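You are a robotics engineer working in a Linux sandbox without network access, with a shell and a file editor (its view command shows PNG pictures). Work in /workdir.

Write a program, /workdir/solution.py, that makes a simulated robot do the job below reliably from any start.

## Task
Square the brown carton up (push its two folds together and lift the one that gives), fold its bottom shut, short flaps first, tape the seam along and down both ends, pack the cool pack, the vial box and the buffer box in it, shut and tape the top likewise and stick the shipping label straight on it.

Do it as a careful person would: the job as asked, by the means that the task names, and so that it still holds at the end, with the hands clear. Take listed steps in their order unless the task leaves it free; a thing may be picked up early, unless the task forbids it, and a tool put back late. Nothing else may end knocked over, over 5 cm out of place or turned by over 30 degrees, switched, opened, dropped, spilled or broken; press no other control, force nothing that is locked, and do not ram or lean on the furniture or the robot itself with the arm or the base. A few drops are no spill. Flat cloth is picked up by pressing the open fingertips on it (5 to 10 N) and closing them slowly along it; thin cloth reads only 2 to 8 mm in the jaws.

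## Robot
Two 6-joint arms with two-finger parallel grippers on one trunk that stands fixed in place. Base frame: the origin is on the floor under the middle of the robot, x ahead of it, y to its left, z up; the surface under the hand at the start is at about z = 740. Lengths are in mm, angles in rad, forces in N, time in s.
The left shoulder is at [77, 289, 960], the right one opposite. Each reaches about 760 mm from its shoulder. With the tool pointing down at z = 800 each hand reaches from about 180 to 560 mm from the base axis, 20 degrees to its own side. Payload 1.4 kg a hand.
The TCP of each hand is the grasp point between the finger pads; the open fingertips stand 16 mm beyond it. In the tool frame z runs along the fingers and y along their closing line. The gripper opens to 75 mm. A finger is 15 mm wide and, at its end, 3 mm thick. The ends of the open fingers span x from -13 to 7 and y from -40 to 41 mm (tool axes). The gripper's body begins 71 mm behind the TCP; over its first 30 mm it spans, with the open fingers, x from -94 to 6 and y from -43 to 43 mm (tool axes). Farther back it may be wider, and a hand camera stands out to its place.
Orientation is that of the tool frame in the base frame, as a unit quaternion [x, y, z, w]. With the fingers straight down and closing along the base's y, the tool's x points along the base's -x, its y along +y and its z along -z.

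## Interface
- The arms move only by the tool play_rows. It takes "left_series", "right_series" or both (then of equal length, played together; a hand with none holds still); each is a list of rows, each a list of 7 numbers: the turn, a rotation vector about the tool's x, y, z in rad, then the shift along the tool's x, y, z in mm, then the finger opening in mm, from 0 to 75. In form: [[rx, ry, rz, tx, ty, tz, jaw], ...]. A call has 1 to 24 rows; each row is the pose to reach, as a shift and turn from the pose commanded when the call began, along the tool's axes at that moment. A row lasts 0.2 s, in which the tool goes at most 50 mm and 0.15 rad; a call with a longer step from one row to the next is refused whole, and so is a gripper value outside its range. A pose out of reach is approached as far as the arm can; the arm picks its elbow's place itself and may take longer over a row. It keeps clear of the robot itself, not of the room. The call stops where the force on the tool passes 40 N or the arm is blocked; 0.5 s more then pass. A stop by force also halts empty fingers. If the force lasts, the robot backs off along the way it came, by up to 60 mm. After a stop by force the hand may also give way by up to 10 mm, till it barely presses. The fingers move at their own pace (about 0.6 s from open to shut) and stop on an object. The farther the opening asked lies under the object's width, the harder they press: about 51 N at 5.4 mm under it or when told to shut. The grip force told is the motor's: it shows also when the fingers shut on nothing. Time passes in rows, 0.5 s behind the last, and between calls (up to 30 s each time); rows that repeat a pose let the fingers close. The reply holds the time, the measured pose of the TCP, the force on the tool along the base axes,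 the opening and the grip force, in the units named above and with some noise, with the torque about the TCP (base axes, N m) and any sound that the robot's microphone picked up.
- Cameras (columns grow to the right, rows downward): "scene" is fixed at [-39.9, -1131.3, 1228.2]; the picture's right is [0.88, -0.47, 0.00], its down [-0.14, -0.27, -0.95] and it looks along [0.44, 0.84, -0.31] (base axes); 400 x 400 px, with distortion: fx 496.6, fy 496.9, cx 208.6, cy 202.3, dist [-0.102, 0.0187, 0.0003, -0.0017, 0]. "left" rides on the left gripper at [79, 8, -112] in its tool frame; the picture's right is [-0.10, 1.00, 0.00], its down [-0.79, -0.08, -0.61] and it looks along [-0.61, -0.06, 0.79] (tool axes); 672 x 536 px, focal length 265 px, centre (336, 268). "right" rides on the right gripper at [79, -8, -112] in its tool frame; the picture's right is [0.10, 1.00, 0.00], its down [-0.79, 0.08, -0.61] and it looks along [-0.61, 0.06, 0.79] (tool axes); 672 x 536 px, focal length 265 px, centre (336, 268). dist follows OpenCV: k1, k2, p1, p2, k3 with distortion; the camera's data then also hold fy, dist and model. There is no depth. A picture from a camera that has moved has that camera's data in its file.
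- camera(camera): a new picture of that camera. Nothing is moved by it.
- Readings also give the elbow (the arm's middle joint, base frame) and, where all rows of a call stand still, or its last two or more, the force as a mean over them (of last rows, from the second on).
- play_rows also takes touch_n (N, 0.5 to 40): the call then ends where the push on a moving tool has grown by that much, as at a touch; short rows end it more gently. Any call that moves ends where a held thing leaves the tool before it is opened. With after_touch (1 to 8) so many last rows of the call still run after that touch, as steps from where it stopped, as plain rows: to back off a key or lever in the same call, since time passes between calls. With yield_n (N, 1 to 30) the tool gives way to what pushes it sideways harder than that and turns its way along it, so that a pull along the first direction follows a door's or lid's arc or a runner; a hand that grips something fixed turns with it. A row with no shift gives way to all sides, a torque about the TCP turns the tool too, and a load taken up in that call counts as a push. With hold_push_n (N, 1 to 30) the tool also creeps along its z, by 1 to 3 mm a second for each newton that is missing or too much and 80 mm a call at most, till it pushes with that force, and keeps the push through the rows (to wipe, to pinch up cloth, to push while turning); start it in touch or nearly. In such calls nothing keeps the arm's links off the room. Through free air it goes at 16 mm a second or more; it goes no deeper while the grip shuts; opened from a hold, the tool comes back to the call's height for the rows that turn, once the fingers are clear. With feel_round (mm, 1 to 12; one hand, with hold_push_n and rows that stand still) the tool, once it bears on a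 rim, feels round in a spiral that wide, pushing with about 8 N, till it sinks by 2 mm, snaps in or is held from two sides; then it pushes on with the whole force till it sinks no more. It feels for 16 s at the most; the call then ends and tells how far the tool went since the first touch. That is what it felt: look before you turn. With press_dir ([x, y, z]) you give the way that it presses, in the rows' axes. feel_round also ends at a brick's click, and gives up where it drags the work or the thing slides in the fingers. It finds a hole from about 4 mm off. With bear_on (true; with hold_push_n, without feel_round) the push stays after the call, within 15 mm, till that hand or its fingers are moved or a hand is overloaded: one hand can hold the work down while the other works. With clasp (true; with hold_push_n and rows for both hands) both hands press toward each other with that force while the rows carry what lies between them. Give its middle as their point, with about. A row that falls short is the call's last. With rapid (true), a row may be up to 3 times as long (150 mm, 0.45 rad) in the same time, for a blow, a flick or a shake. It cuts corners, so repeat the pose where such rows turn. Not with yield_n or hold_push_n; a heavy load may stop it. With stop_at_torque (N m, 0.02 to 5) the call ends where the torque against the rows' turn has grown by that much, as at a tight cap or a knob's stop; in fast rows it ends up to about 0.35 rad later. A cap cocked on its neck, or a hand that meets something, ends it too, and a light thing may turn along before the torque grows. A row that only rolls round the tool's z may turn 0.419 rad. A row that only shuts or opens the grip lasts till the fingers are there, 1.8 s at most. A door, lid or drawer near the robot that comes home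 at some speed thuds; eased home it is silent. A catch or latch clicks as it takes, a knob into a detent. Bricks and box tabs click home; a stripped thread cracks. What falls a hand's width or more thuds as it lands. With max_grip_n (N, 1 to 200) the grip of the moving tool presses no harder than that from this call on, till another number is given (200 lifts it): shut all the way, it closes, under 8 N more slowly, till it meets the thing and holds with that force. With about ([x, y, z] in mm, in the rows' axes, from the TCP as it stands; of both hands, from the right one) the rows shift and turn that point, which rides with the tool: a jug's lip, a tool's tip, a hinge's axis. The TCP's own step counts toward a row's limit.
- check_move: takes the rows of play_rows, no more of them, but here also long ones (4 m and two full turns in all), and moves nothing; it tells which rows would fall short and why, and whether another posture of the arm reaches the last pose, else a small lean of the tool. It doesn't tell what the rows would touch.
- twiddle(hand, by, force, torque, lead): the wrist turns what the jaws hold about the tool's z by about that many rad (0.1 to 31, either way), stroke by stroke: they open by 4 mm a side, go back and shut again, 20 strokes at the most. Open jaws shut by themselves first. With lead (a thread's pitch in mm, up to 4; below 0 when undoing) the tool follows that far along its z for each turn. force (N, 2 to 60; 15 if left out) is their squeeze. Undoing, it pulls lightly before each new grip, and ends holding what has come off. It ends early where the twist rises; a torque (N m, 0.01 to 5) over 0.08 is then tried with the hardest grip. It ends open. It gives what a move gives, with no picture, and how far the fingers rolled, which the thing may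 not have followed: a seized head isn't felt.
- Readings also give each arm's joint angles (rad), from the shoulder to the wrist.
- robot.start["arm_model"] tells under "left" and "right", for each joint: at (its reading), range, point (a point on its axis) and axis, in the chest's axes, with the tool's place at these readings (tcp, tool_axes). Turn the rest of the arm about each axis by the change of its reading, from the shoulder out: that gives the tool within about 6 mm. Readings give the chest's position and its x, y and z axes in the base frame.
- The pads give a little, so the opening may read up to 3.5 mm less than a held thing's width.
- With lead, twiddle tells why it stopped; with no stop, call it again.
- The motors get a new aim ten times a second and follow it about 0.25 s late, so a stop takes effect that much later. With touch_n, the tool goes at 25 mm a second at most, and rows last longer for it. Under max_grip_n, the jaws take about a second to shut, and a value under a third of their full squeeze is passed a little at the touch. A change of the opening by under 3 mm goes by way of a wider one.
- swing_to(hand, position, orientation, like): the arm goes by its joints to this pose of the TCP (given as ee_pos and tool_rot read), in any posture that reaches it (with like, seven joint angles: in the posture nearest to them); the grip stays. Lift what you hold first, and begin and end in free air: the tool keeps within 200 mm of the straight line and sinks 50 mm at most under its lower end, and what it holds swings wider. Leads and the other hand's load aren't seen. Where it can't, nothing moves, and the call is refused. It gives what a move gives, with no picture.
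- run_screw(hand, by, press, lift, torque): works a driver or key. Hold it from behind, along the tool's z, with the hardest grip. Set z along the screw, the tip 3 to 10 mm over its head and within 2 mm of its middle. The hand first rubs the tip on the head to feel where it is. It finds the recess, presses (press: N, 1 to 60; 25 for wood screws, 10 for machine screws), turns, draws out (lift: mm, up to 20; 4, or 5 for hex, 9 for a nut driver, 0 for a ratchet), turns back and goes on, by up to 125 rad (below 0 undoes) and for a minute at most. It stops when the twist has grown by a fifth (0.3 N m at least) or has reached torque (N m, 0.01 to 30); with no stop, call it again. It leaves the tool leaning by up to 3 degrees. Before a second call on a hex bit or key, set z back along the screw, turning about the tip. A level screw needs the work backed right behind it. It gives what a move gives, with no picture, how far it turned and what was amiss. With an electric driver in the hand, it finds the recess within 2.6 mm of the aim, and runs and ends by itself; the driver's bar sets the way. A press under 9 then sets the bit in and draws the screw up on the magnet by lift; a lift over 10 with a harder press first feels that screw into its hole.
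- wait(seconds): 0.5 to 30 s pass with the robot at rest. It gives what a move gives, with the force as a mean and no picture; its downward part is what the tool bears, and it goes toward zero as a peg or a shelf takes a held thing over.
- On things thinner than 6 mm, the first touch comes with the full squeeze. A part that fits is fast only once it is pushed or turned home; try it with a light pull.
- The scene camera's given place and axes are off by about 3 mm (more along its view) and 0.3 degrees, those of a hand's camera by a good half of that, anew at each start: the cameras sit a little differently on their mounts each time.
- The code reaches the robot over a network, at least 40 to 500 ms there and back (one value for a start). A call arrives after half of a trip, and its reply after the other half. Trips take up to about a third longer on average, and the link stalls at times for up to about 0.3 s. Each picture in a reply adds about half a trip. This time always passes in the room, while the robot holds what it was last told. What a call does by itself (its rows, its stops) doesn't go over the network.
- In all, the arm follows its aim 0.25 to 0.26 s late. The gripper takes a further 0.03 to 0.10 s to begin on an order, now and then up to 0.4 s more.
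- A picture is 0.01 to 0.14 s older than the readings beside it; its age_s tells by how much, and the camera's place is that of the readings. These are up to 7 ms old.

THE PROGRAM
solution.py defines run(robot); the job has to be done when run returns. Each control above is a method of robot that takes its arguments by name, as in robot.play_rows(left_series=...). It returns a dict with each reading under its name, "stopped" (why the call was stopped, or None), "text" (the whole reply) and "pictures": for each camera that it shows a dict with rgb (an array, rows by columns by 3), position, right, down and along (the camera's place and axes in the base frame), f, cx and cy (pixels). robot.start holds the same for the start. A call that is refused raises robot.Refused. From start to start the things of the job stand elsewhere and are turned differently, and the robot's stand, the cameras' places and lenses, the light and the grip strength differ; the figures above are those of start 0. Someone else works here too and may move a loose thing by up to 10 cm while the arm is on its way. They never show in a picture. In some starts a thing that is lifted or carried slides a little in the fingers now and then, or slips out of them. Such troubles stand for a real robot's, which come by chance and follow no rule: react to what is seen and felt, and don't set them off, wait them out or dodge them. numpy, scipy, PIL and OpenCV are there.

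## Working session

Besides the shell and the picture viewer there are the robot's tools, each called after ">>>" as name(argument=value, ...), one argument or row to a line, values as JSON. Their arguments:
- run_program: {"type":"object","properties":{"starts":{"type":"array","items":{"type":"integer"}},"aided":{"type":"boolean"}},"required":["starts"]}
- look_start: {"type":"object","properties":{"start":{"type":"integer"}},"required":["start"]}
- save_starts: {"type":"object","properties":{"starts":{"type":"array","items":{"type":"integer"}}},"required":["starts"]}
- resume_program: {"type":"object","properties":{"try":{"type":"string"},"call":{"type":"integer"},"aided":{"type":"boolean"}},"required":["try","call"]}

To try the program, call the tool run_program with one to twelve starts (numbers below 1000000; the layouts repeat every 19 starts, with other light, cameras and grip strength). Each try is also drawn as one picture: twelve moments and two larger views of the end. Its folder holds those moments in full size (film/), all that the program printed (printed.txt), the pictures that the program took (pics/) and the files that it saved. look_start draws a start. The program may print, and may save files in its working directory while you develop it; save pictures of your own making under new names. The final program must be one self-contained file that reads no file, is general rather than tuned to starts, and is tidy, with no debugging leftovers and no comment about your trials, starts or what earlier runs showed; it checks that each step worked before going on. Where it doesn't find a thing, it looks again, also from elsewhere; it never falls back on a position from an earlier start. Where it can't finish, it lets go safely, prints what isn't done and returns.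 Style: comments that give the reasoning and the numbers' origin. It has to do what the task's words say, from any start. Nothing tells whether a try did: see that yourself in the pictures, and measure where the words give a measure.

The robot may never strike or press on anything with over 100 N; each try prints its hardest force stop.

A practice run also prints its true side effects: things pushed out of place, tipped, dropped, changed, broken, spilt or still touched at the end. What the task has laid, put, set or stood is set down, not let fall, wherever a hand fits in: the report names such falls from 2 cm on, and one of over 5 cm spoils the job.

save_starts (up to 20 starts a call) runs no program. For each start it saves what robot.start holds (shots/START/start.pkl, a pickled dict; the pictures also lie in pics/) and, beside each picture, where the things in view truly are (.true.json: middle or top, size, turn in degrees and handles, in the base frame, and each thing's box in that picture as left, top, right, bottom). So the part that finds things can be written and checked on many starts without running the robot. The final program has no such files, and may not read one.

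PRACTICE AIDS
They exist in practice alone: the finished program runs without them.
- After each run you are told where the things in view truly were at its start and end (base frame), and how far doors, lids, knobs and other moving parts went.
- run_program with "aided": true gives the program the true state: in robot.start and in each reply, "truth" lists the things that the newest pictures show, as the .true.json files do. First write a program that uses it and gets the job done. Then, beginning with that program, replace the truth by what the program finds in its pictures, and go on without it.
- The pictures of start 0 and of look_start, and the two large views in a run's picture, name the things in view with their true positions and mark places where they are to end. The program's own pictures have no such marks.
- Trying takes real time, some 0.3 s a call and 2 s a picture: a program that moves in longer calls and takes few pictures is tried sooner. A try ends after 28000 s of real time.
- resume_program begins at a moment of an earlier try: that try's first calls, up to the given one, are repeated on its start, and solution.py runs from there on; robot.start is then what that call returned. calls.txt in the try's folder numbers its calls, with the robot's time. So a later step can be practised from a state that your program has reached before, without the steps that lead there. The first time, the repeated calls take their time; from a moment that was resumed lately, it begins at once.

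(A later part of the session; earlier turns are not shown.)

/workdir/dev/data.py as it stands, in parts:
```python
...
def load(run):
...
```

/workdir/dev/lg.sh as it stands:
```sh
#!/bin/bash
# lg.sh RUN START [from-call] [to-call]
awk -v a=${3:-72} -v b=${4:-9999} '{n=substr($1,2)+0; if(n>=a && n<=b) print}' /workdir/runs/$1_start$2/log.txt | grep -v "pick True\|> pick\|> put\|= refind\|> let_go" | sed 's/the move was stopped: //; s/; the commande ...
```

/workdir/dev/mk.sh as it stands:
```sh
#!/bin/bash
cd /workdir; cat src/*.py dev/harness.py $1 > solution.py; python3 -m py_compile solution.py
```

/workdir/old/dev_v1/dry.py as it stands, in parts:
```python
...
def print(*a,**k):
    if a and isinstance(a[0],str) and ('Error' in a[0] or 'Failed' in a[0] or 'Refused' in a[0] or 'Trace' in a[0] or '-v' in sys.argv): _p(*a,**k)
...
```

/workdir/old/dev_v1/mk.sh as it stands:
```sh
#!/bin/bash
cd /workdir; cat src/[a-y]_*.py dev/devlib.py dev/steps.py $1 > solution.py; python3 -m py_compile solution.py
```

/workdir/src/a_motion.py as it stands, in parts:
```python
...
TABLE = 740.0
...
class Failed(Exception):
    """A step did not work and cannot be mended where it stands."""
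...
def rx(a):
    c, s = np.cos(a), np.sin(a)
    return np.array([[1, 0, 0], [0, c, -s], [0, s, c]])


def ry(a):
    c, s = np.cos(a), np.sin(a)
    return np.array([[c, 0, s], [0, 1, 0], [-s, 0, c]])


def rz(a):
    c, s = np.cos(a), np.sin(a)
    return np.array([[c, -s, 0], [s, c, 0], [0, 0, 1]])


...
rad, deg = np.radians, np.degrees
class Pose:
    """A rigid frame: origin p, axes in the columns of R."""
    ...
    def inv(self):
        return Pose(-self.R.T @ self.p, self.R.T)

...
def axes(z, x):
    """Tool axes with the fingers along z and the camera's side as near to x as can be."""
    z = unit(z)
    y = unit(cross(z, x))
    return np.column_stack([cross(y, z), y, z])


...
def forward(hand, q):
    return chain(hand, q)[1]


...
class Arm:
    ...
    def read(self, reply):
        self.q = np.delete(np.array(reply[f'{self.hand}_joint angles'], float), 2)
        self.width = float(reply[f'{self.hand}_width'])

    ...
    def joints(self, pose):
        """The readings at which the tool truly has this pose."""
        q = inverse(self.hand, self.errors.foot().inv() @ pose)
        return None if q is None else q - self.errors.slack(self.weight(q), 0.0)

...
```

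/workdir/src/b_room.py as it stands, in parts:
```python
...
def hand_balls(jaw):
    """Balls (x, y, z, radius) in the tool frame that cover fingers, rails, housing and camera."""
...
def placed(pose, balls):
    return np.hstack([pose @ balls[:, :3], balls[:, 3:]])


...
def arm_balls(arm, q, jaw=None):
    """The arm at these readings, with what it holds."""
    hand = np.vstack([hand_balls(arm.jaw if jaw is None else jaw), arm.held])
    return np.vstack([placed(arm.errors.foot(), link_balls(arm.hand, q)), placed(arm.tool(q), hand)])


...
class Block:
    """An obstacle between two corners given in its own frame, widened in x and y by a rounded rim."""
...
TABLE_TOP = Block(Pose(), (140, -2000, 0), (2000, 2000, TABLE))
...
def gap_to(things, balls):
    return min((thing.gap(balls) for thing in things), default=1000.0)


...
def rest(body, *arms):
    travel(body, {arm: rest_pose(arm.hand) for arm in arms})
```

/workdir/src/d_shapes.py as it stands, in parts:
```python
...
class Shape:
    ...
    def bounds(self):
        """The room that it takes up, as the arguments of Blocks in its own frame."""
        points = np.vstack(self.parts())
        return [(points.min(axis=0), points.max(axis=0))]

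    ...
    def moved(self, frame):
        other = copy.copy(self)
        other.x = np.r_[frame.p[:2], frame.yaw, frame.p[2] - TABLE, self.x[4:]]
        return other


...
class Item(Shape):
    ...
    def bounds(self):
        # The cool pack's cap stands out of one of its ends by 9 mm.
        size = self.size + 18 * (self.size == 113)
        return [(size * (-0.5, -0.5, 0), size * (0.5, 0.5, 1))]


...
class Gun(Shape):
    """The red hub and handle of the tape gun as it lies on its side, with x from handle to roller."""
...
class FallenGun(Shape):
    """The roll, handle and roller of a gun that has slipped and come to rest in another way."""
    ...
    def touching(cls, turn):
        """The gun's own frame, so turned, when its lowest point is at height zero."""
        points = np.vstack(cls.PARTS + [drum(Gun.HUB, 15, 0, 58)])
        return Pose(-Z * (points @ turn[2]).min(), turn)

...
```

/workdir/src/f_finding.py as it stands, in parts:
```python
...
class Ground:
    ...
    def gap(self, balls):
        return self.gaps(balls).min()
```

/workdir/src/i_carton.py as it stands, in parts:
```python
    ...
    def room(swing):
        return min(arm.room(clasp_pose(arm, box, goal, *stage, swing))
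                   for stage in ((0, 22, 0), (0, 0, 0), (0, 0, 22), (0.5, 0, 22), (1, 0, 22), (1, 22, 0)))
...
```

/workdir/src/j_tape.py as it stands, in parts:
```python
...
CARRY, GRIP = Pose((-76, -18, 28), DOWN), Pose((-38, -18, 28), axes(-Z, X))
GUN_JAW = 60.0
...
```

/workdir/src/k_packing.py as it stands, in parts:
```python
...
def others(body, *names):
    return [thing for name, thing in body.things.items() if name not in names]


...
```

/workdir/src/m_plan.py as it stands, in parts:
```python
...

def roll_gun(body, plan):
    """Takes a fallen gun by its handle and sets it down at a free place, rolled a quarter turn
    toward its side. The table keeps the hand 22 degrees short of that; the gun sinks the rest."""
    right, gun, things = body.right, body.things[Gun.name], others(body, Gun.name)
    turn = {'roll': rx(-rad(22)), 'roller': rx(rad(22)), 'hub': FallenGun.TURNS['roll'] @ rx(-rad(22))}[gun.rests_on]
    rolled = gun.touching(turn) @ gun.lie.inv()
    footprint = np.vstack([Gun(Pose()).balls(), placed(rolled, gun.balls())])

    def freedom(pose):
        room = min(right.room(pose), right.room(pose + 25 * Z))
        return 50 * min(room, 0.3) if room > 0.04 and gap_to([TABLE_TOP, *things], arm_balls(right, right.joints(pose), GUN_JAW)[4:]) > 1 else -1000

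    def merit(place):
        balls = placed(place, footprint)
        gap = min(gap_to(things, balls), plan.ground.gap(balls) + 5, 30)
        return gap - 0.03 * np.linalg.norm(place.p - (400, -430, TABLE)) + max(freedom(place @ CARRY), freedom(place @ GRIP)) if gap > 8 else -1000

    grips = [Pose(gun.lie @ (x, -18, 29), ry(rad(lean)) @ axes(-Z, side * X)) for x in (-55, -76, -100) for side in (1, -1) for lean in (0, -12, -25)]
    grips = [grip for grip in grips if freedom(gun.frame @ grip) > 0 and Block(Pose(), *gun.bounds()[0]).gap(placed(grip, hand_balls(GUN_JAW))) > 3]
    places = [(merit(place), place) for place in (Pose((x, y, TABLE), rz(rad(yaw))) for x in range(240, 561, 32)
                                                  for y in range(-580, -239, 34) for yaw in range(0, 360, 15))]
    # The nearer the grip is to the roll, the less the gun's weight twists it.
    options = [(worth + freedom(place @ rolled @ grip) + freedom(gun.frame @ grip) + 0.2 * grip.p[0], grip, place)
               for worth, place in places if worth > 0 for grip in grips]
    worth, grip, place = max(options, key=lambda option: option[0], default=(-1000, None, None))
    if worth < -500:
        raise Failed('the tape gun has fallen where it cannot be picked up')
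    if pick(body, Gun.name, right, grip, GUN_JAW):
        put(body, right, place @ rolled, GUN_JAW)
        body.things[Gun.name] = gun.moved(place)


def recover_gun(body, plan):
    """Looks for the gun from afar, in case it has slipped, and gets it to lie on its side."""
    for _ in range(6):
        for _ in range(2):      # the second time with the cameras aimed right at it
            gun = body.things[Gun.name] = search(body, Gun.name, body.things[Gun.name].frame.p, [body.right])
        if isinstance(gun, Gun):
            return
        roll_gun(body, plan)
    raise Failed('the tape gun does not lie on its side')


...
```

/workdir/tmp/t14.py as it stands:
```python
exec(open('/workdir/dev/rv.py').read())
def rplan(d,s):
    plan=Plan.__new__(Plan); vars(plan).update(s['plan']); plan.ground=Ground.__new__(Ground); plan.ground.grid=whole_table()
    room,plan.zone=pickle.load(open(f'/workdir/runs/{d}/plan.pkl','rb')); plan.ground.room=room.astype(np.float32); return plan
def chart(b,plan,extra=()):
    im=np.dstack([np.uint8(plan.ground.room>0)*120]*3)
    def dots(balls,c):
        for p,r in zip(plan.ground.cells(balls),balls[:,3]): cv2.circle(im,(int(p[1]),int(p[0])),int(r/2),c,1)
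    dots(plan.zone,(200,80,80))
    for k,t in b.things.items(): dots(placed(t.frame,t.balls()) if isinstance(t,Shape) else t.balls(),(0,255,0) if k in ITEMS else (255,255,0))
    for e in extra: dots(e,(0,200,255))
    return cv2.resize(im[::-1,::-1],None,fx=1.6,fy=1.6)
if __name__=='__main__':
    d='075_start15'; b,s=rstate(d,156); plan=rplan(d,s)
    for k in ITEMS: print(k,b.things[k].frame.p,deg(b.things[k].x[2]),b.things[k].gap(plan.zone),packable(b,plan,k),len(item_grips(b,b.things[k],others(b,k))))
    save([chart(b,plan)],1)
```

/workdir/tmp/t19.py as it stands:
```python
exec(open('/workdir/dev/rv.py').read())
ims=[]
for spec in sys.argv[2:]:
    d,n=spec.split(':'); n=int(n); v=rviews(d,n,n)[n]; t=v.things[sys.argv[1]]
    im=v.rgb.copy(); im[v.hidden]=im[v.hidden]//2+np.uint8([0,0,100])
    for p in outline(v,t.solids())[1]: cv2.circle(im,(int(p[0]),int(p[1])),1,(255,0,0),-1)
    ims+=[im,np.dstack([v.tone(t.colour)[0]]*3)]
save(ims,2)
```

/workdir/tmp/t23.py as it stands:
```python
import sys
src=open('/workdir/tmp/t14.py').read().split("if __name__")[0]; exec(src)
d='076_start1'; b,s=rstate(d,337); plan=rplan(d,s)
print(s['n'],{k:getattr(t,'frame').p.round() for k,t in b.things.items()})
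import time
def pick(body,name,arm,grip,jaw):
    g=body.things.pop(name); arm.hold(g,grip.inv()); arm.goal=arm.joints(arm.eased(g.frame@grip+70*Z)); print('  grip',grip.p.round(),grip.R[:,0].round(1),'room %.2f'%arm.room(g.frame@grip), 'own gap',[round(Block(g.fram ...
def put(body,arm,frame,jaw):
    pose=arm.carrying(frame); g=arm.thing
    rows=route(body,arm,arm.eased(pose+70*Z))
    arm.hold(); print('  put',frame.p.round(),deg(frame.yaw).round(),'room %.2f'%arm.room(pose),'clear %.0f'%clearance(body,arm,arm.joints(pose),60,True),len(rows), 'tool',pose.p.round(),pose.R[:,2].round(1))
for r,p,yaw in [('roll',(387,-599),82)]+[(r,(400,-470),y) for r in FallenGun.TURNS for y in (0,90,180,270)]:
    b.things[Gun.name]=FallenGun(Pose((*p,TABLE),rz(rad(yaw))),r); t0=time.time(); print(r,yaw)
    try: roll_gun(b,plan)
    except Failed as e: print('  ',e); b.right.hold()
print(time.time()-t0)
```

```bash
cd /workdir && kill -- -$(cat /tmp/bash_jobs.1000/9c802f6153bd/pid); cat /tmp/bash_jobs.1000/9c802f6153bd/stdout | head -30; cat > tmp/e3.py <<'EOF'
s=open('/workdir/src/m_plan.py').read()
a=s.index('def roll_gun'); b=s.index('def recover_gun')
s=s[:a]+'''def roll_gun(body, plan):
    """Takes a fallen gun by its handle and sets it down at a free place, rolled a quarter turn
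    toward its side. The table keeps the hand 22 degrees short of that; the gun sinks the rest."""
    right, gun, things = body.right, body.things[Gun.name], others(body, Gun.name)
    turn = {'roll': rx(-rad(22)), 'roller': rx(rad(22)), 'hub': FallenGun.TURNS['roll'] @ rx(-rad(22))}[gun.rests_on]
    rolled = gun.touching(turn) @ gun.lie.inv()
    footprint, roll = np.vstack([Gun(Pose()).balls(), placed(rolled, gun.balls())]), Block(Pose(), *gun.bounds()[0])

    def free(pose):
        return (min(right.room(pose), right.room(pose + 25 * Z)) > 0.06
                and gap_to([TABLE_TOP, *things], arm_balls(right, right.joints(pose), GUN_JAW)[4:]) > 1)

    def merit(place):
        balls = placed(place, footprint)
        return min(gap_to(things, balls), plan.ground.gap(balls) + 5, 30) - 0.03 * np.linalg.norm(place.p - (400, -430, TABLE))

    # The nearer the grip is to the roll, the less the gun's weight twists it.
    grips = [Pose(gun.lie @ (x, -18, 29), ry(rad(lean)) @ axes(-Z, side * X))
             for x in (-55, -76, -100) for side in (1, -1) for lean in (0, -12, -25, 12)]
    grips = [grip for grip in grips if free(gun.frame @ grip) and roll.gap(placed(grip, hand_balls(GUN_JAW))) > 3
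             and TABLE_TOP.gap(placed(gun.frame @ rolled @ grip, hand_balls(GUN_JAW))) > 1]
    places = sorted((Pose((x, y, TABLE), rz(rad(yaw))) for x in range(240, 561, 40) for y in range(-580, -259, 40)
                     for yaw in range(0, 360, 20)), key=merit, reverse=True)
    for place, grip in itertools.product(itertools.takewhile(lambda place: merit(place) > 3, places), grips):
        if free(place @ rolled @ grip) and (free(place @ CARRY) or free(place @ GRIP)):
            if pick(body, Gun.name, right, grip, GUN_JAW):
                put(body, right, place @ rolled, GUN_JAW)
                body.things[Gun.name] = gun.moved(place)
            return
    raise Failed('the tape gun has fallen where it cannot be picked up')


'''+s[b:]
open('/workdir/src/m_plan.py','w').write(s)
EOF
python3 tmp/e3.py && dev/mk.sh && timeout 200 python3 -u tmp/t23.py
```

```text
330 {'carton': array([382.,   1., 740.]), 'label': array([ 613., -328.,  740.]), 'cool pack': array([566., 286., 739.]), 'leaflet': array([615.,  16., 740.]), 'vial box': array([307., 249., 740.]), 'buffer box': array([418., 338., 740.]), 'tape gun': array([ 401., -417.,  740.])}
roll 82
  grip [-58.  29.  46.] [1. 0. 0.] room 0.43 own gap [27, 9, 46]
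  put [ 485. -426.  743.] -100.0 room 0.06 clear 16 29 tool [ 462. -369.  794.] [ 0.9 -0.1 -0.3]
roll 0
  grip [-58.  29.  46.] [-0.9  0.  -0.4] room 0.14 own gap [5, 9, 106]
  put [ 428. -383.  743.] -40.0 room 0.17 clear 16 13 tool [ 367. -375.  794.] [ 0.8  0.4 -0.4]
roll 90
  grip [-58.  29.  46.] [1. 0. 0.] room 0.68 own gap [27, 9, 46]
  put [ 485. -426.  743.] -100.0 room 0.06 clear 16 34 tool [ 462. -369.  794.] [ 0.9 -0.1 -0.3]
roll 180
  grip [-58.  29.  46.] [1. 0. 0.] room 0.40 own gap [27, 9, 46]
  put [ 485. -426.  743.] -100.0 room 0.06 clear 16 28 tool [ 462. -369.  794.] [ 0.9 -0.1 -0.3]
roll 270
  grip [-58.  29.  46.] [-0.9  0.  -0.4] room 0.66 own gap [5, 9, 106]
  put [ 428. -383.  743.] -40.0 room 0.17 clear 16 20 tool [ 367. -375.  794.] [ 0.8  0.4 -0.4]
roller 0
   the tape gun has fallen where it cannot be picked up
roller 90
  grip [-52. -29.  21.] [1.  0.  0.2] room 0.39 own gap [14, 9, 158]
  put [ 441. -433.  743.] 74.0 room 0.12 clear 2 24 tool [ 418. -479.  780.] [ 0.9 -0.1 -0.4]
roller 180
  grip [-52. -29.  21.] [1.  0.  0.2] room 0.17 own gap [14, 9, 158]
  put [ 441. -433.  743.] 74.0 room 0.12 clear 2 28 tool [ 418. -479.  780.] [ 0.9 -0.1 -0.4]
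roller 270
  grip [-52. -29.  21.] [1.  0.  0.2] room 0.43 own gap [14, 9, 158]
  put [ 441. -433.  743.] 74.0 room 0.12 clear 2 47 tool [ 418. -479.  780.] [ 0.9 -0.1 -0.4]
hub 0
  grip [-76.  18.  29.] [-1.  0.  0.] room 0.35 own gap [7, 16, 123]
  put [ 451. -400.  783.] -60.0 room 0.13 clear 4 20 tool [ 393. -340.  781.] [ 0.9  0.3 -0.3]
hub 90
   the tape gun has fallen where it cannot be picked up
hub 180
   the tape gun has fallen where it cannot be picked up
hub 270
  grip [-76.  18.  29.] [-1.  0.  0.] room 0.76 own gap [7, 16, 123]
  put [ 451. -400.  783.] -60.0 room 0.13 clear 4 21 tool [ 393. -340.  781.] [ 0.9  0.3 -0.3]
2.9762978553771973
```

```bash
cd /workdir && cat > tmp/e3.py <<'EOF'
s=open('/workdir/src/m_plan.py').read()
a=s.index("    grips = [grip for grip in grips if free(gun.frame"); b=s.index('def recover_gun')
s=s[:a]+'''    grips = [grip for grip in grips if roll.gap(placed(grip, hand_balls(GUN_JAW))) > 3]
    rolling = [grip for grip in grips if TABLE_TOP.gap(placed(gun.frame @ rolled @ grip, hand_balls(GUN_JAW))) > 1]
    places = sorted((Pose((x, y, TABLE), rz(rad(yaw))) for x in range(240, 561, 40) for y in range(-580, -259, 40)
                     for yaw in range(0, 360, 20)), key=merit, reverse=True)
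    places = list(itertools.takewhile(lambda place: merit(place) > 3, places))
    # Where no grip for rolling is in reach, the gun is first turned so that one is.
    for change, now, then in ((rolled, rolling, (CARRY, GRIP)), (Pose(), grips, rolling)):
        for place, grip in itertools.product(places, [grip for grip in now if free(gun.frame @ grip)]):
            if free(place @ change @ grip) and any(free(place @ later, 0.2) for later in then):
                if pick(body, Gun.name, right, grip, GUN_JAW):
                    put(body, right, place @ change, GUN_JAW)
                    body.things[Gun.name] = gun.moved(place)
                return
    raise Failed('the tape gun has fallen where it cannot be picked up')


'''+s[b:]
s=s.replace("""    def free(pose):
        return (min(right.room(pose), right.room(pose + 25 * Z)) > 0.06""","""    def free(pose, room=0.08):
        return (min(right.room(pose), right.room(pose + 25 * Z)) > room""")
open('/workdir/src/m_plan.py','w').write(s)
EOF
python3 tmp/e3.py && dev/mk.sh && timeout 200 python3 -u tmp/t23.py; dev/lg.sh 076 5 60 200 | head -60; cat src/i_carton.py | sed -n 1,140p
```

```text
330 {'carton': array([382.,   1., 740.]), 'label': array([ 613., -328.,  740.]), 'cool pack': array([566., 286., 739.]), 'leaflet': array([615.,  16., 740.]), 'vial box': array([307., 249., 740.]), 'buffer box': array([418., 338., 740.]), 'tape gun': array([ 401., -417.,  740.])}
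roll 82
  grip [-77.  29.  38.] [1. 0. 0.] room 0.36 own gap [19, 9, 65]
  put [ 485. -426.  743.] -100.0 room 0.12 clear 16 31 tool [ 473. -351.  794.] [ 0.9 -0.1 -0.3]
roll 0
  grip [-58.  29.  46.] [-0.9  0.  -0.4] room 0.14 own gap [5, 9, 106]
  put [ 428. -383.  743.] -40.0 room 0.17 clear 16 13 tool [ 367. -375.  794.] [ 0.8  0.4 -0.4]
roll 90
  grip [-58.  29.  46.] [1.  0.  0.2] room 0.47 own gap [30, 9, 75]
  put [ 485. -426.  743.] -100.0 room 0.23 clear 16 31 tool [ 462. -369.  794.] [ 0.9 -0.3 -0.4]
roll 180
  grip [-77.  29.  38.] [1. 0. 0.] room 0.30 own gap [19, 9, 65]
  put [ 485. -426.  743.] -100.0 room 0.12 clear 16 28 tool [ 473. -351.  794.] [ 0.9 -0.1 -0.3]
roll 270
  grip [-58.  29.  46.] [-0.9  0.  -0.4] room 0.66 own gap [5, 9, 106]
  put [ 428. -383.  743.] -40.0 room 0.17 clear 16 20 tool [ 367. -375.  794.] [ 0.8  0.4 -0.4]
roller 0
   the tape gun has fallen where it cannot be picked up
roller 90
  grip [-52. -29.  21.] [1.  0.  0.2] room 0.39 own gap [14, 9, 158]
  put [ 441. -433.  743.] 74.0 room 0.12 clear 2 24 tool [ 418. -479.  780.] [ 0.9 -0.1 -0.4]
roller 180
  grip [-52. -29.  21.] [1.  0.  0.2] room 0.17 own gap [14, 9, 158]
  put [ 441. -433.  743.] 74.0 room 0.12 clear 2 28 tool [ 418. -479.  780.] [ 0.9 -0.1 -0.4]
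roller 270
  grip [-52. -29.  21.] [1.  0.  0.2] room 0.43 own gap [14, 9, 158]
  put [ 441. -433.  743.] 74.0 room 0.12 clear 2 47 tool [ 418. -479.  780.] [ 0.9 -0.1 -0.4]
hub 0
  grip [-76.  18.  29.] [-1.  0.  0.] room 0.35 own gap [7, 16, 123]
  put [ 451. -400.  783.] -60.0 room 0.13 clear 4 20 tool [ 393. -340.  781.] [ 0.9  0.3 -0.3]
hub 90
  grip [-55.  18.  29.] [1. 0. 0.] room 0.67 own gap [30, 16, 111]
  put [ 400. -420.  740.] 80.0 room 0.80 clear 12 3 tool [ 373. -471.  769.] [ 0.  0. -1.]
hub 180
  grip [-55.  18.  29.] [1. 0. 0.] room 0.44 own gap [30, 16, 111]
  put [ 400. -420.  740.] 80.0 room 0.80 clear 12 16 tool [ 373. -471.  769.] [ 0.  0. -1.]
hub 270
  grip [-76.  18.  29.] [-1.  0.  0.] room 0.76 own gap [7, 16, 123]
  put [ 451. -400.  783.] -60.0 room 0.13 clear 4 21 tool [ 393. -340.  781.] [ 0.9  0.3 -0.3]
3.442826271057129
#70 t121 places [388. 0. 740.] [378. -85. 740.]@0
#70 t121 carton [449.7 -14.8] 1.9° s1.00 | err [-0.3 -4.8] -0.1°
#70 t121 tape gun [ 486.9 -404.9] 10.1° s0.99 | err [-2.1 -3.9] 0.1°
#70 t121 label [ 647.8 -280.5] -0.3° s0.97 | err [-2.2 -5.5] -0.3°
#70 t121 cool pack [458.2 325.8] 167.9° s0.76 | err [ 1.2 -4.2] -0.1°
#70 t121 vial box [438.2 208.1] 162.6° s0.60 | err [ 1.2 -3.9] -0.4°
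#70 t121 buffer box [649.4 201.3] 38.8° s0.90 | err [ 1.4 -4.7] -0.2°
#70 t121 STEP square_up
#70 t121 > drag [378. -85. 740.]@0
#73 t152 confirm carton s1.00 [-0.4 -0.1] s1.00 [-0.4 -0.1] || err [-0.3 -4.8] -0.1°
#90 t178 confirm tape gun s0.95 [-0.6 -1.1] s0.95 [-0.6 -1.2] || err [-2.5 -2.4] 0.1°
#110 t211 MOVED vial box s0.23 [ -5.7 -15.2] s0.39 [ -4.5 -17.3] || err [-36.3 26.4] -0.5°
#112 t213 = pick False
#114 t215 = pick False
#116 t217 > search vial box [438.7 188.7 739. ] 3
#120 t222 = search [478. 176.8] 163.1° s0.57 | err [ 0. -4.2] 0.1°
#120 t222 = pick False
#124 t227 confirm vial box s0.80 [0.6 0.5] s0.80 [0.6 0.5] || err [ 4.7 -6.1] 0.3°
#138 t251 > review 
#151 t277 > search vial box [334. 388. 740.] 3
#155 t282 = search [333.3 382.3] 90.0° s0.95 | err [ 2.3 -2.7] -0.0°
#155 t282 > push_folds_together [385. -10. 740.]@2
#158 t286 confirm carton s1.00 [0.4 0.3] s1.00 [0.4 0.3] || err [-0.4 -4.5] 0.2°
#173 t310 = push_folds_together 109.41136190641745
#173 t310 > raise_walls [385. -10. 740.]@2 1 109.41136190641745 15
#188 t350 = measure (from 184) lying [384.9 12.4] 2.3° s0.96 sk 0.7 fl [-1. -1. 0. -0.] | err [-0.1 -4.1 -0.8] -0.2° walls 90.7 b 0,0,0,0 t 0,0,0,0
#188 t350 STEP seal_bottom
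#188 t350 > clasp 
#192 t361 confirm carton s0.96 [ 0.4 -0.3] s0.96 [ 0.4 -0.2] || err [-0.1 -4.1 -0.8] -0.2


# ------------------------------------------------------------- squaring up

def drag(body, goal):
    """Slides the flat carton's middle toward a goal under a fingertip of each hand, turning it
    by 50 degrees at most."""
    start = body.things['carton'].middle
    end = start.toward(goal, min(1, rad(50) / (start.gap(goal)[1] + 1e-9)))
    across = start.R.T @ rz(-wrap(end.yaw - start.yaw) / 2) @ Y * 105
    count = int(max(start.gap(end) / vec(10, 0.05))) + 2
    ways = {}
    for arm in body.both:
        places = [start.toward(end, t) @ (across * arm.side) + 8 * Z for t in np.linspace(0, 1, count)]
        farthest = max(places, key=lambda place: np.linalg.norm(place - arm_base(arm.hand)))
        turn = arm.eased(Pose(farthest + 40 * Z, leaning(12 * arm.side, 5)), 0.25).R
        ways[arm] = [pointing(Pose(), place, turn) for place in places]
    slide(body, 'carton', ways, 5, 2.5, 0)
    body.things['carton'] = Flat(end @ Pose((0, SHORT, 0)))


# Squaring is told for the carton's frame F and the angle (degrees) of its end walls to the
# table. One hand is a stop at the lower fold; the other raises the opposite fold toward it.
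# `side` is the stop's side.
FINGER_EDGE = vec(-28, 0, -2)   # a point on the fingers' slanted back edges
WALL_PEAK = 142                 # the walls go no farther than 135 degrees, and spring back from there to about 90


def stop_pose(F, side, lean=45.0, shift=(0, 0, 0)):
    return pointing(F, (vec(3, 116, -1) + shift) * (1, side, 1), leaning(side * lean))


def poke_pose(F, place):
    """Near the robot the wrist leans ahead, so that the camera stays off the robot's body."""
    return pointing(F, place, leaning(6, np.interp(F.p[0], (290, 350), (-4, 8))))


def fold_place(angle, stop=LEFT_FOLD):
    """Where the upper fold is, with the lower one at y = stop."""
    return vec(3, stop - 2 * LONG - 2 * SHORT * np.cos(rad(angle)), BOARD + 2 * SHORT * np.sin(rad(angle)))


def fold_force(angle):
    """What turns the creases, aimed ever more downward so that the carton needs no stop at last."""
    return vec(0, np.interp(angle, (25, 35, 50, 70, 90, 105, 120, 150), (13, 11, 8, 6, 4, 2.5, 1.5, 0)),
               -np.interp(angle, (10, 25, 50, 70, 90, 105, 120, 150), (2, 3, 4, 5, 7, 9, 9, 7)))


def raise_pose(F, side, angle, off=0.0, stop=LEFT_FOLD):
    place = (fold_place(angle, stop) + (-3, -3 - off, 2)) * (1, side, 1)
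    return pointing(F, place, outward(-side, np.interp(angle, (30, 105, 150), (20, -8, -12))), FINGER_EDGE)


def set_stop(body, F, side):
    """Presses the stopping hand's fingertips on the table beside the fold; returns where the fold will lie."""
    arm = body.left if side > 0 else body.right
    body.move({arm: [stop_pose(F, side)]}, 4)
    body.press({arm: (TIP, [(stop_pose(F, side), -force * Z) for force in (0, 6, 12)])})
    return side * (F.inv() @ arm.pose @ TIP)[1] - 5


def against_stop(body, F, side, point, rows, leans=45.0):
    """Plays rows (pose, force in F) of the pushing hand while the stop takes up the push."""
    stop, pusher = body.both[::int(side)]
    body.press({pusher: (point, [(pose, F.R @ force) for pose, force in rows]),
                stop: (TIP, [(stop_pose(F, side, lean), F.R @ (0, -0.7 * force[1], -12))
                             for (_, force), lean in zip(rows, np.broadcast_to(leans, len(rows)))])})


def push_folds_together(body, F):
    """Squeezes the flat carton between its folds and lifts the right one till it gives.
    Returns where the left fold lies."""
    left, right = body.both
    travel(body, {left: stop_pose(F, 1, shift=(0, 4, 60)), right: poke_pose(F, (3, -280, 60))}, 0)
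    confirm(body, 'carton', left, right)
    body.move({left: [stop_pose(F, 1, shift=(0, 4, 13))], right: [poke_pose(F, (3, -280, 12))]}, 15)
    body.settle(left, right)
    body.move({right: [poke_pose(F, (3, -272, 1))]}, 4)
    stop = set_stop(body, F, 1)

    def push(rows):
        """Rows of the right fingertips' place and force; returns their span to the left ones."""
        against_stop(body, F, 1, TIP, [(poke_pose(F, place), force) for place, force in rows])
        return np.linalg.norm(left.pose @ TIP - right.pose @ TIP)

    def squeeze(lifts, forces):
        """The right fold, lifted by so many degrees about the left one, is pushed toward that."""
        spans = [rx(-rad(lift)) @ (0, -376, 0) for lift in lifts]
        return push([(span + (3, stop, 1), -unit(span) * force) for span, force in zip(spans, forces)])

    def bend(angles, shares):
        return push([(fold_place(angle, stop) + (0, -6, -4), fold_force(angle) * share) for angle, share in zip(angles, shares)])

    flat = squeeze([0] * 4, (0, 3, 6, 9))
    squeeze(np.linspace(0, 8, 8), [10] * 8)
    squeeze([8] * 3, (13, 16, 16))
    for force in range(19, 35, 3):
        # The span shrinks by 4 to 8 mm while the carton is flat, and by 10 to 14 mm once it gives.
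        if squeeze(8 + vec(1.5, 3, 1.5, 0, -1.5, 0), [force] * 6) < flat - 9:
            # A first bend that stays, so that the fingers' back edges get hold of the fold.
            stop = (F.inv() @ left.pose @ TIP)[1] - 5
            if bend(np.linspace(25, 46, 7), np.ones(7)) < flat - 16:
                break
            squeeze((14, 12, 10, 8), [13] * 4)
    else:
        raise Failed('the folds do not give')
    bend(np.linspace(43, 12, 8), np.linspace(0.6, 0, 8))
    body.move({right: [poke_pose(F, fold_place(12, stop) + (0, -25, 10))]})
    return stop


def raise_walls(body, F, side, stop, start):
    """Pushes the upper fold from its present angle far beyond square, holds it there while the
    creases take a set, and lets it spring back."""
    still, pusher = body.both[::int(side)]

    def rows(angles, shares=1.0):
        return [(raise_pose(F, side, angle, 0, stop), fold_force(angle) * (1, side, 1) * share)
                for angle, share in zip(angles, np.broadcast_to(shares, len(angles)))]

    body.move({pusher: [raise_pose(F, side, start, 22, stop) + 15 * Z]}, jaws={pusher: 50})
    body.move({pusher: [raise_pose(F, side, start, off, stop) for off in (22, 6)]}, 8)
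    against_stop(body, F, side, FINGER_EDGE, rows([start] * 4, (0.2, 0.4, 0.6, 0.7)))
    angles = np.linspace(start + 2, 108, int((108 - start) / 3) + 1)
    against_stop(body, F, side, FINGER_EDGE, rows(angles), np.interp(angles, (70, 100), (45, 50)))
    # From here on the wall leans over the stop, so that has to go.
    body.move({still: [stop_pose(F, side, lean, shift) for lean, shift in
                       ((50, (0, 25, 8)), (50, (0, 80, 50)), (30, (0, 130, 140)))]}, 20)
    back = np.linspace(WALL_PEAK, 84, 18)
    for part, seconds in ((rows(np.linspace(110, WALL_PEAK, 14)), 5), (rows(back, np.interp(back, (95, WALL_PEAK), (0, 0.7))), 0.5)):
        body.press({pusher: (FINGER_EDGE, [(pose, F.R @ force) for pose, force in part])})
        body.wait(seconds)
    body.move({pusher: [pusher.meant + F.R @ (0, -side * out, up) for out, up in ((20, 20), (60, 70))]})


def bend_again(body, box):
    """Pushes the lying carton's walls over against the way that they lean."""
    side = -np.sign(box.x[4])
    F, start = box.frame @ Pose((0, -SHORT * np.sin(box.x[4]), 0)), 87 - deg(abs(box.x[4]))
    still, pusher = body.both[::int(side)]
```

```bash
cd /workdir && W=230 dev/lg.sh 076 5 440 700 | head -70
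```

```text
#440 t848 FAILED the vial box has slipped out check_hold:1593 < pick:1587 < pack:2293 < pack_items:2699
#445 t860 = measure (from 442) upright [372.8 19.8] 0.3° s0.93 sk -0.2 fl [ 2. 2. 0. -1.] | err [-0.2 -4.2 -0.8] -0.2° walls 90.1 b 90,90,90,90 t 1,1,0,0
#454 t877 confirm vial box s0.77 [-0. -0.9] s0.77 [-0. -0.9] || err [2.4 2.3] -0.0°
#460 t887 > lay_in left
#463 t897 confirm carton s0.99 [-1.4 -0. ] s0.99 [-1.4 -0. ] || err [-0.2 -4.2 -0.8] -0.2
#472 t916 = seen_inside vial box (from 470) True
#476 t925 = measure (from 472) upright [372.8 19.8] 0.3° s0.96 sk -0.0 fl [ 1. 1. 0. -1.] | err [-0.2 -4.2 -1. ] -0.2° walls 90.1 b 90,90,90,90 t 1,1,0,0
#476 t925 > haul buffer box
#478 t930 MOVED buffer box s0.05 [-3.3 -5.2] s0.60 [27.2 -6.1] || err [ 0.5 -5.5] -0.1°
#478 t930 FAILED the buffer box is not where it was confirm:1473 < slide:1623 < haul:2238 < pack:2288 < pack_items:2699
#482 t941 = measure (from 479) upright [372.9 19.7] 0.3° s0.92 sk -0.2 fl [ 1. 1. 0. -1.] | err [-0.1 -4.3 -1.1] -0.2° walls 90.1 b 90,90,90,90 t 1,1,0,0
#482 t941 > haul buffer box
#484 t946 MOVED buffer box s0.00 [0. 0.] s0.09 [-11.3 11.5] || err [ 0.5 -5.5] -0.1°
#484 t946 FAILED the buffer box is not where it was confirm:1473 < slide:1623 < haul:2238 < pack:2288 < pack_items:2699
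#488 t957 = measure (from 485) upright [372.7 19.9] 0.3° s0.90 sk -0.1 fl [ 1. 1. 0. -1.] | err [-0.3 -4.1 -1.2] -0.2° walls 90.1 b 90,90,90,90 t 1,1,0,0
#488 t957 > haul buffer box
#490 t962 MOVED buffer box s0.06 [ 3.1 -3. ] s0.58 [26.1 -5.5] || err [ 0.5 -5.5] -0.1°
#490 t962 FAILED the buffer box is not where it was confirm:1473 < slide:1623 < haul:2238 < pack:2288 < pack_items:2699
#494 t972 = measure (from 491) upright [372.8 19.8] 0.3° s0.91 sk -0.1 fl [ 0. 1. 0. -1.] | err [-0.2 -4.2 -1.3] -0.2° walls 90.1 b 90,90,90,90 t 1,1,0,0
#494 t972 > haul buffer box
#496 t978 MOVED buffer box s0.04 [-5.1 6.3] s0.07 [-8.7 9.8] || err [ 0.5 -5.5] -0.1°
#496 t978 FAILED the buffer box is not where it was confirm:1473 < slide:1623 < haul:2238 < pack:2288 < pack_items:2699
#500 t988 = measure (from 497) upright [372.7 19.8] 0.3° s0.87 sk -0.1 fl [ 0. 1. 0. -1.] | err [-0.3 -4.2 -1.4] -0.2° walls 90.1 b 90,90,90,90 t 1,1,0,0
#500 t988 > haul buffer box
#502 t994 MOVED buffer box s0.04 [ 7.1 -6.7] s0.55 [32.1 -7.2] || err [ 0.5 -5.5] -0.1°
#502 t994 FAILED the buffer box is not where it was confirm:1473 < slide:1623 < haul:2238 < pack:2288 < pack_items:2699
#506 t1004 = measure (from 503) upright [372.8 19.8] 0.3° s0.89 sk -0.2 fl [ 0. 0. 0. -1.] | err [-0.2 -4.2 -1.5] -0.2° walls 90.1 b 90,90,90,90 t 1,1,0,0
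#506 t1004 > haul buffer box
#508 t1009 MOVED buffer box s0.00 [0. 0.] s0.07 [-10.3 14.2] || err [ 0.5 -5.5] -0.1°
#508 t1009 FAILED the buffer box is not where it was confirm:1473 < slide:1623 < haul:2238 < pack:2288 < pack_items:2699
#509 t1014 STEP return_gun
#520 t1028 confirm tape gun s0.88 [-0. 0.] s0.88 [0. 0.] || err [-3.4 -3.5] -0.0°
#537 t1055 end real 1675 cpu 97 rss 295
```

```bash
cd /workdir && cat > tmp/t24.py <<'EOF'
exec(open('/workdir/dev/rv.py').read())
for d in sorted(glob.glob('/workdir/runs/076_*')):
    V=pickle.load(open(d+'/views.pkl','rb')); C=pickle.load(open(d+'/calls.pkl','rb')); o=[]
    for v in V:
        c=[c for c in C if c[0]<v['n']][-1]; q=np.delete(c[1][v['hand']+'_joint angles'],2)
        g=forward(v['hand'],q).gap(forward(v['hand'],v['q'])); o.append((v['n'],g[0],1000*g[1]))
    o=np.array(o); print(d[-10:],len(o),np.percentile(o[:,1],(50,80,90,97)),np.percentile(o[:,2],(50,80,90,97)),[(int(n),round(a),round(b)) for n,a,b in o if a>4 or b>12][:22])
EOF
python3 tmp/t24.py
```

```text
076_start0 171 [0.8 1.1 1.3 1.6] [2.  3.2 3.8 5.3] []
076_start1 144 [0.8 1.2 1.3 1.7] [2.1 3.6 4.  4.7] []
76_start14 94 [0.9 1.4 1.6 1.8] [2.1 3.2 3.8 4.7] []
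76_start15 148 [1.  1.2 1.4 1.9] [2.  2.9 3.7 4.5] []
76_start17 115 [0.8 1.1 1.3 1.8] [1.6 2.7 3.7 5.5] []
76_start18 197 [0.8 1.  1.2 1.4] [2.  2.8 3.3 4.2] []
076_start2 157 [0.7 1.  1.2 1.7] [1.8 2.7 3.5 5.3] []
076_start4 203 [0.7 1.  1.2 1.5] [1.8 2.8 3.5 4.6] []
076_start5 141 [0.9 1.2 1.5 1.9] [1.9 2.9 3.7 5.5] [(484, 9, 17), (502, 7, 17)]
076_start8 162 [0.7 1.1 1.3 1.6] [1.9 3.1 4.3 5.3] []
```

```bash
cd /workdir && cat > tmp/t25.py <<'EOF'
exec(open('/workdir/dev/rv.py').read())
d='/workdir/runs/076_start5'
V={v['n']:v for v in pickle.load(open(d+'/views.pkl','rb'))}; C={c[0]:c for c in pickle.load(open(d+'/calls.pkl','rb'))}
np.set_printoptions(precision=3,suppress=True)
for n in (476,477,478,479,483,484,489,490,495,496):
    if n in C: c=C[n]; print(n,'t',c[1]['t'],np.delete(c[1]['left_joint angles'],2),c[1]['left_ee_pos'],c[1]['left_ft_force'],c[1].get('heard'))
    else: print(n,'view',V[n]['hand'],V[n]['q'])
print(C[479][2]['left'][0])
EOF
python3 tmp/t25.py; python3 tmp/t19.py 'buffer box' 076_start5:478 076_start5:484 076_start5:490 076_start5:496; ls runs/076_start5/pics | sed -n 108,116p; sed -n 477,479p runs/076_start5/calls.txt | cut -c1-300
```

```text
476 view right [ 0.415 -0.058  1.734  1.142  1.1   -1.489]
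477 t 930.1 [ 0.178  1.173  0.531  0.915  1.597 -0.028] [647.5, 199.9, 859.2] [-13.9, 2.7, -2.1] None
478 view left [ 0.179  1.177  0.532  0.921  1.597 -0.027]
479 t 934.9 [-0.492 -0.195  1.854  0.995  1.381 -0.471] [327.1, 429.6, 1026.3] [3.7, 0.4, 3.0] None
483 t 946.2 [ 0.178  1.185  0.475  0.929  1.6   -0.023] [654.0, 199.1, 869.3] [-11.1, 2.6, -1.4] None
484 view left [ 0.179  1.193  0.488  0.926  1.6   -0.023]
489 t 962.0 [ 0.18   1.18   0.529  0.922  1.599 -0.026] [645.9, 198.8, 855.5] [-6.6, 0.2, -1.2] None
490 view left [ 0.181  1.183  0.526  0.926  1.598 -0.026]
495 t 977.7 [ 0.18   1.199  0.469  0.939  1.597 -0.026] [651.5, 197.6, 862.5] [-10.5, 1.3, -1.4] None
496 view left [ 0.182  1.195  0.469  0.939  1.597 -0.026]
[ 0.177  1.196  0.476  0.953  1.602 -0.017]
178_right.png
180_right.json
180_right.png
182_left.json
182_left.png
184_left.json
184_left.png
187_left.json
187_left.png
477 930.1 s play_rows
478 930.2 s camera
479 934.9 s play_rows
```

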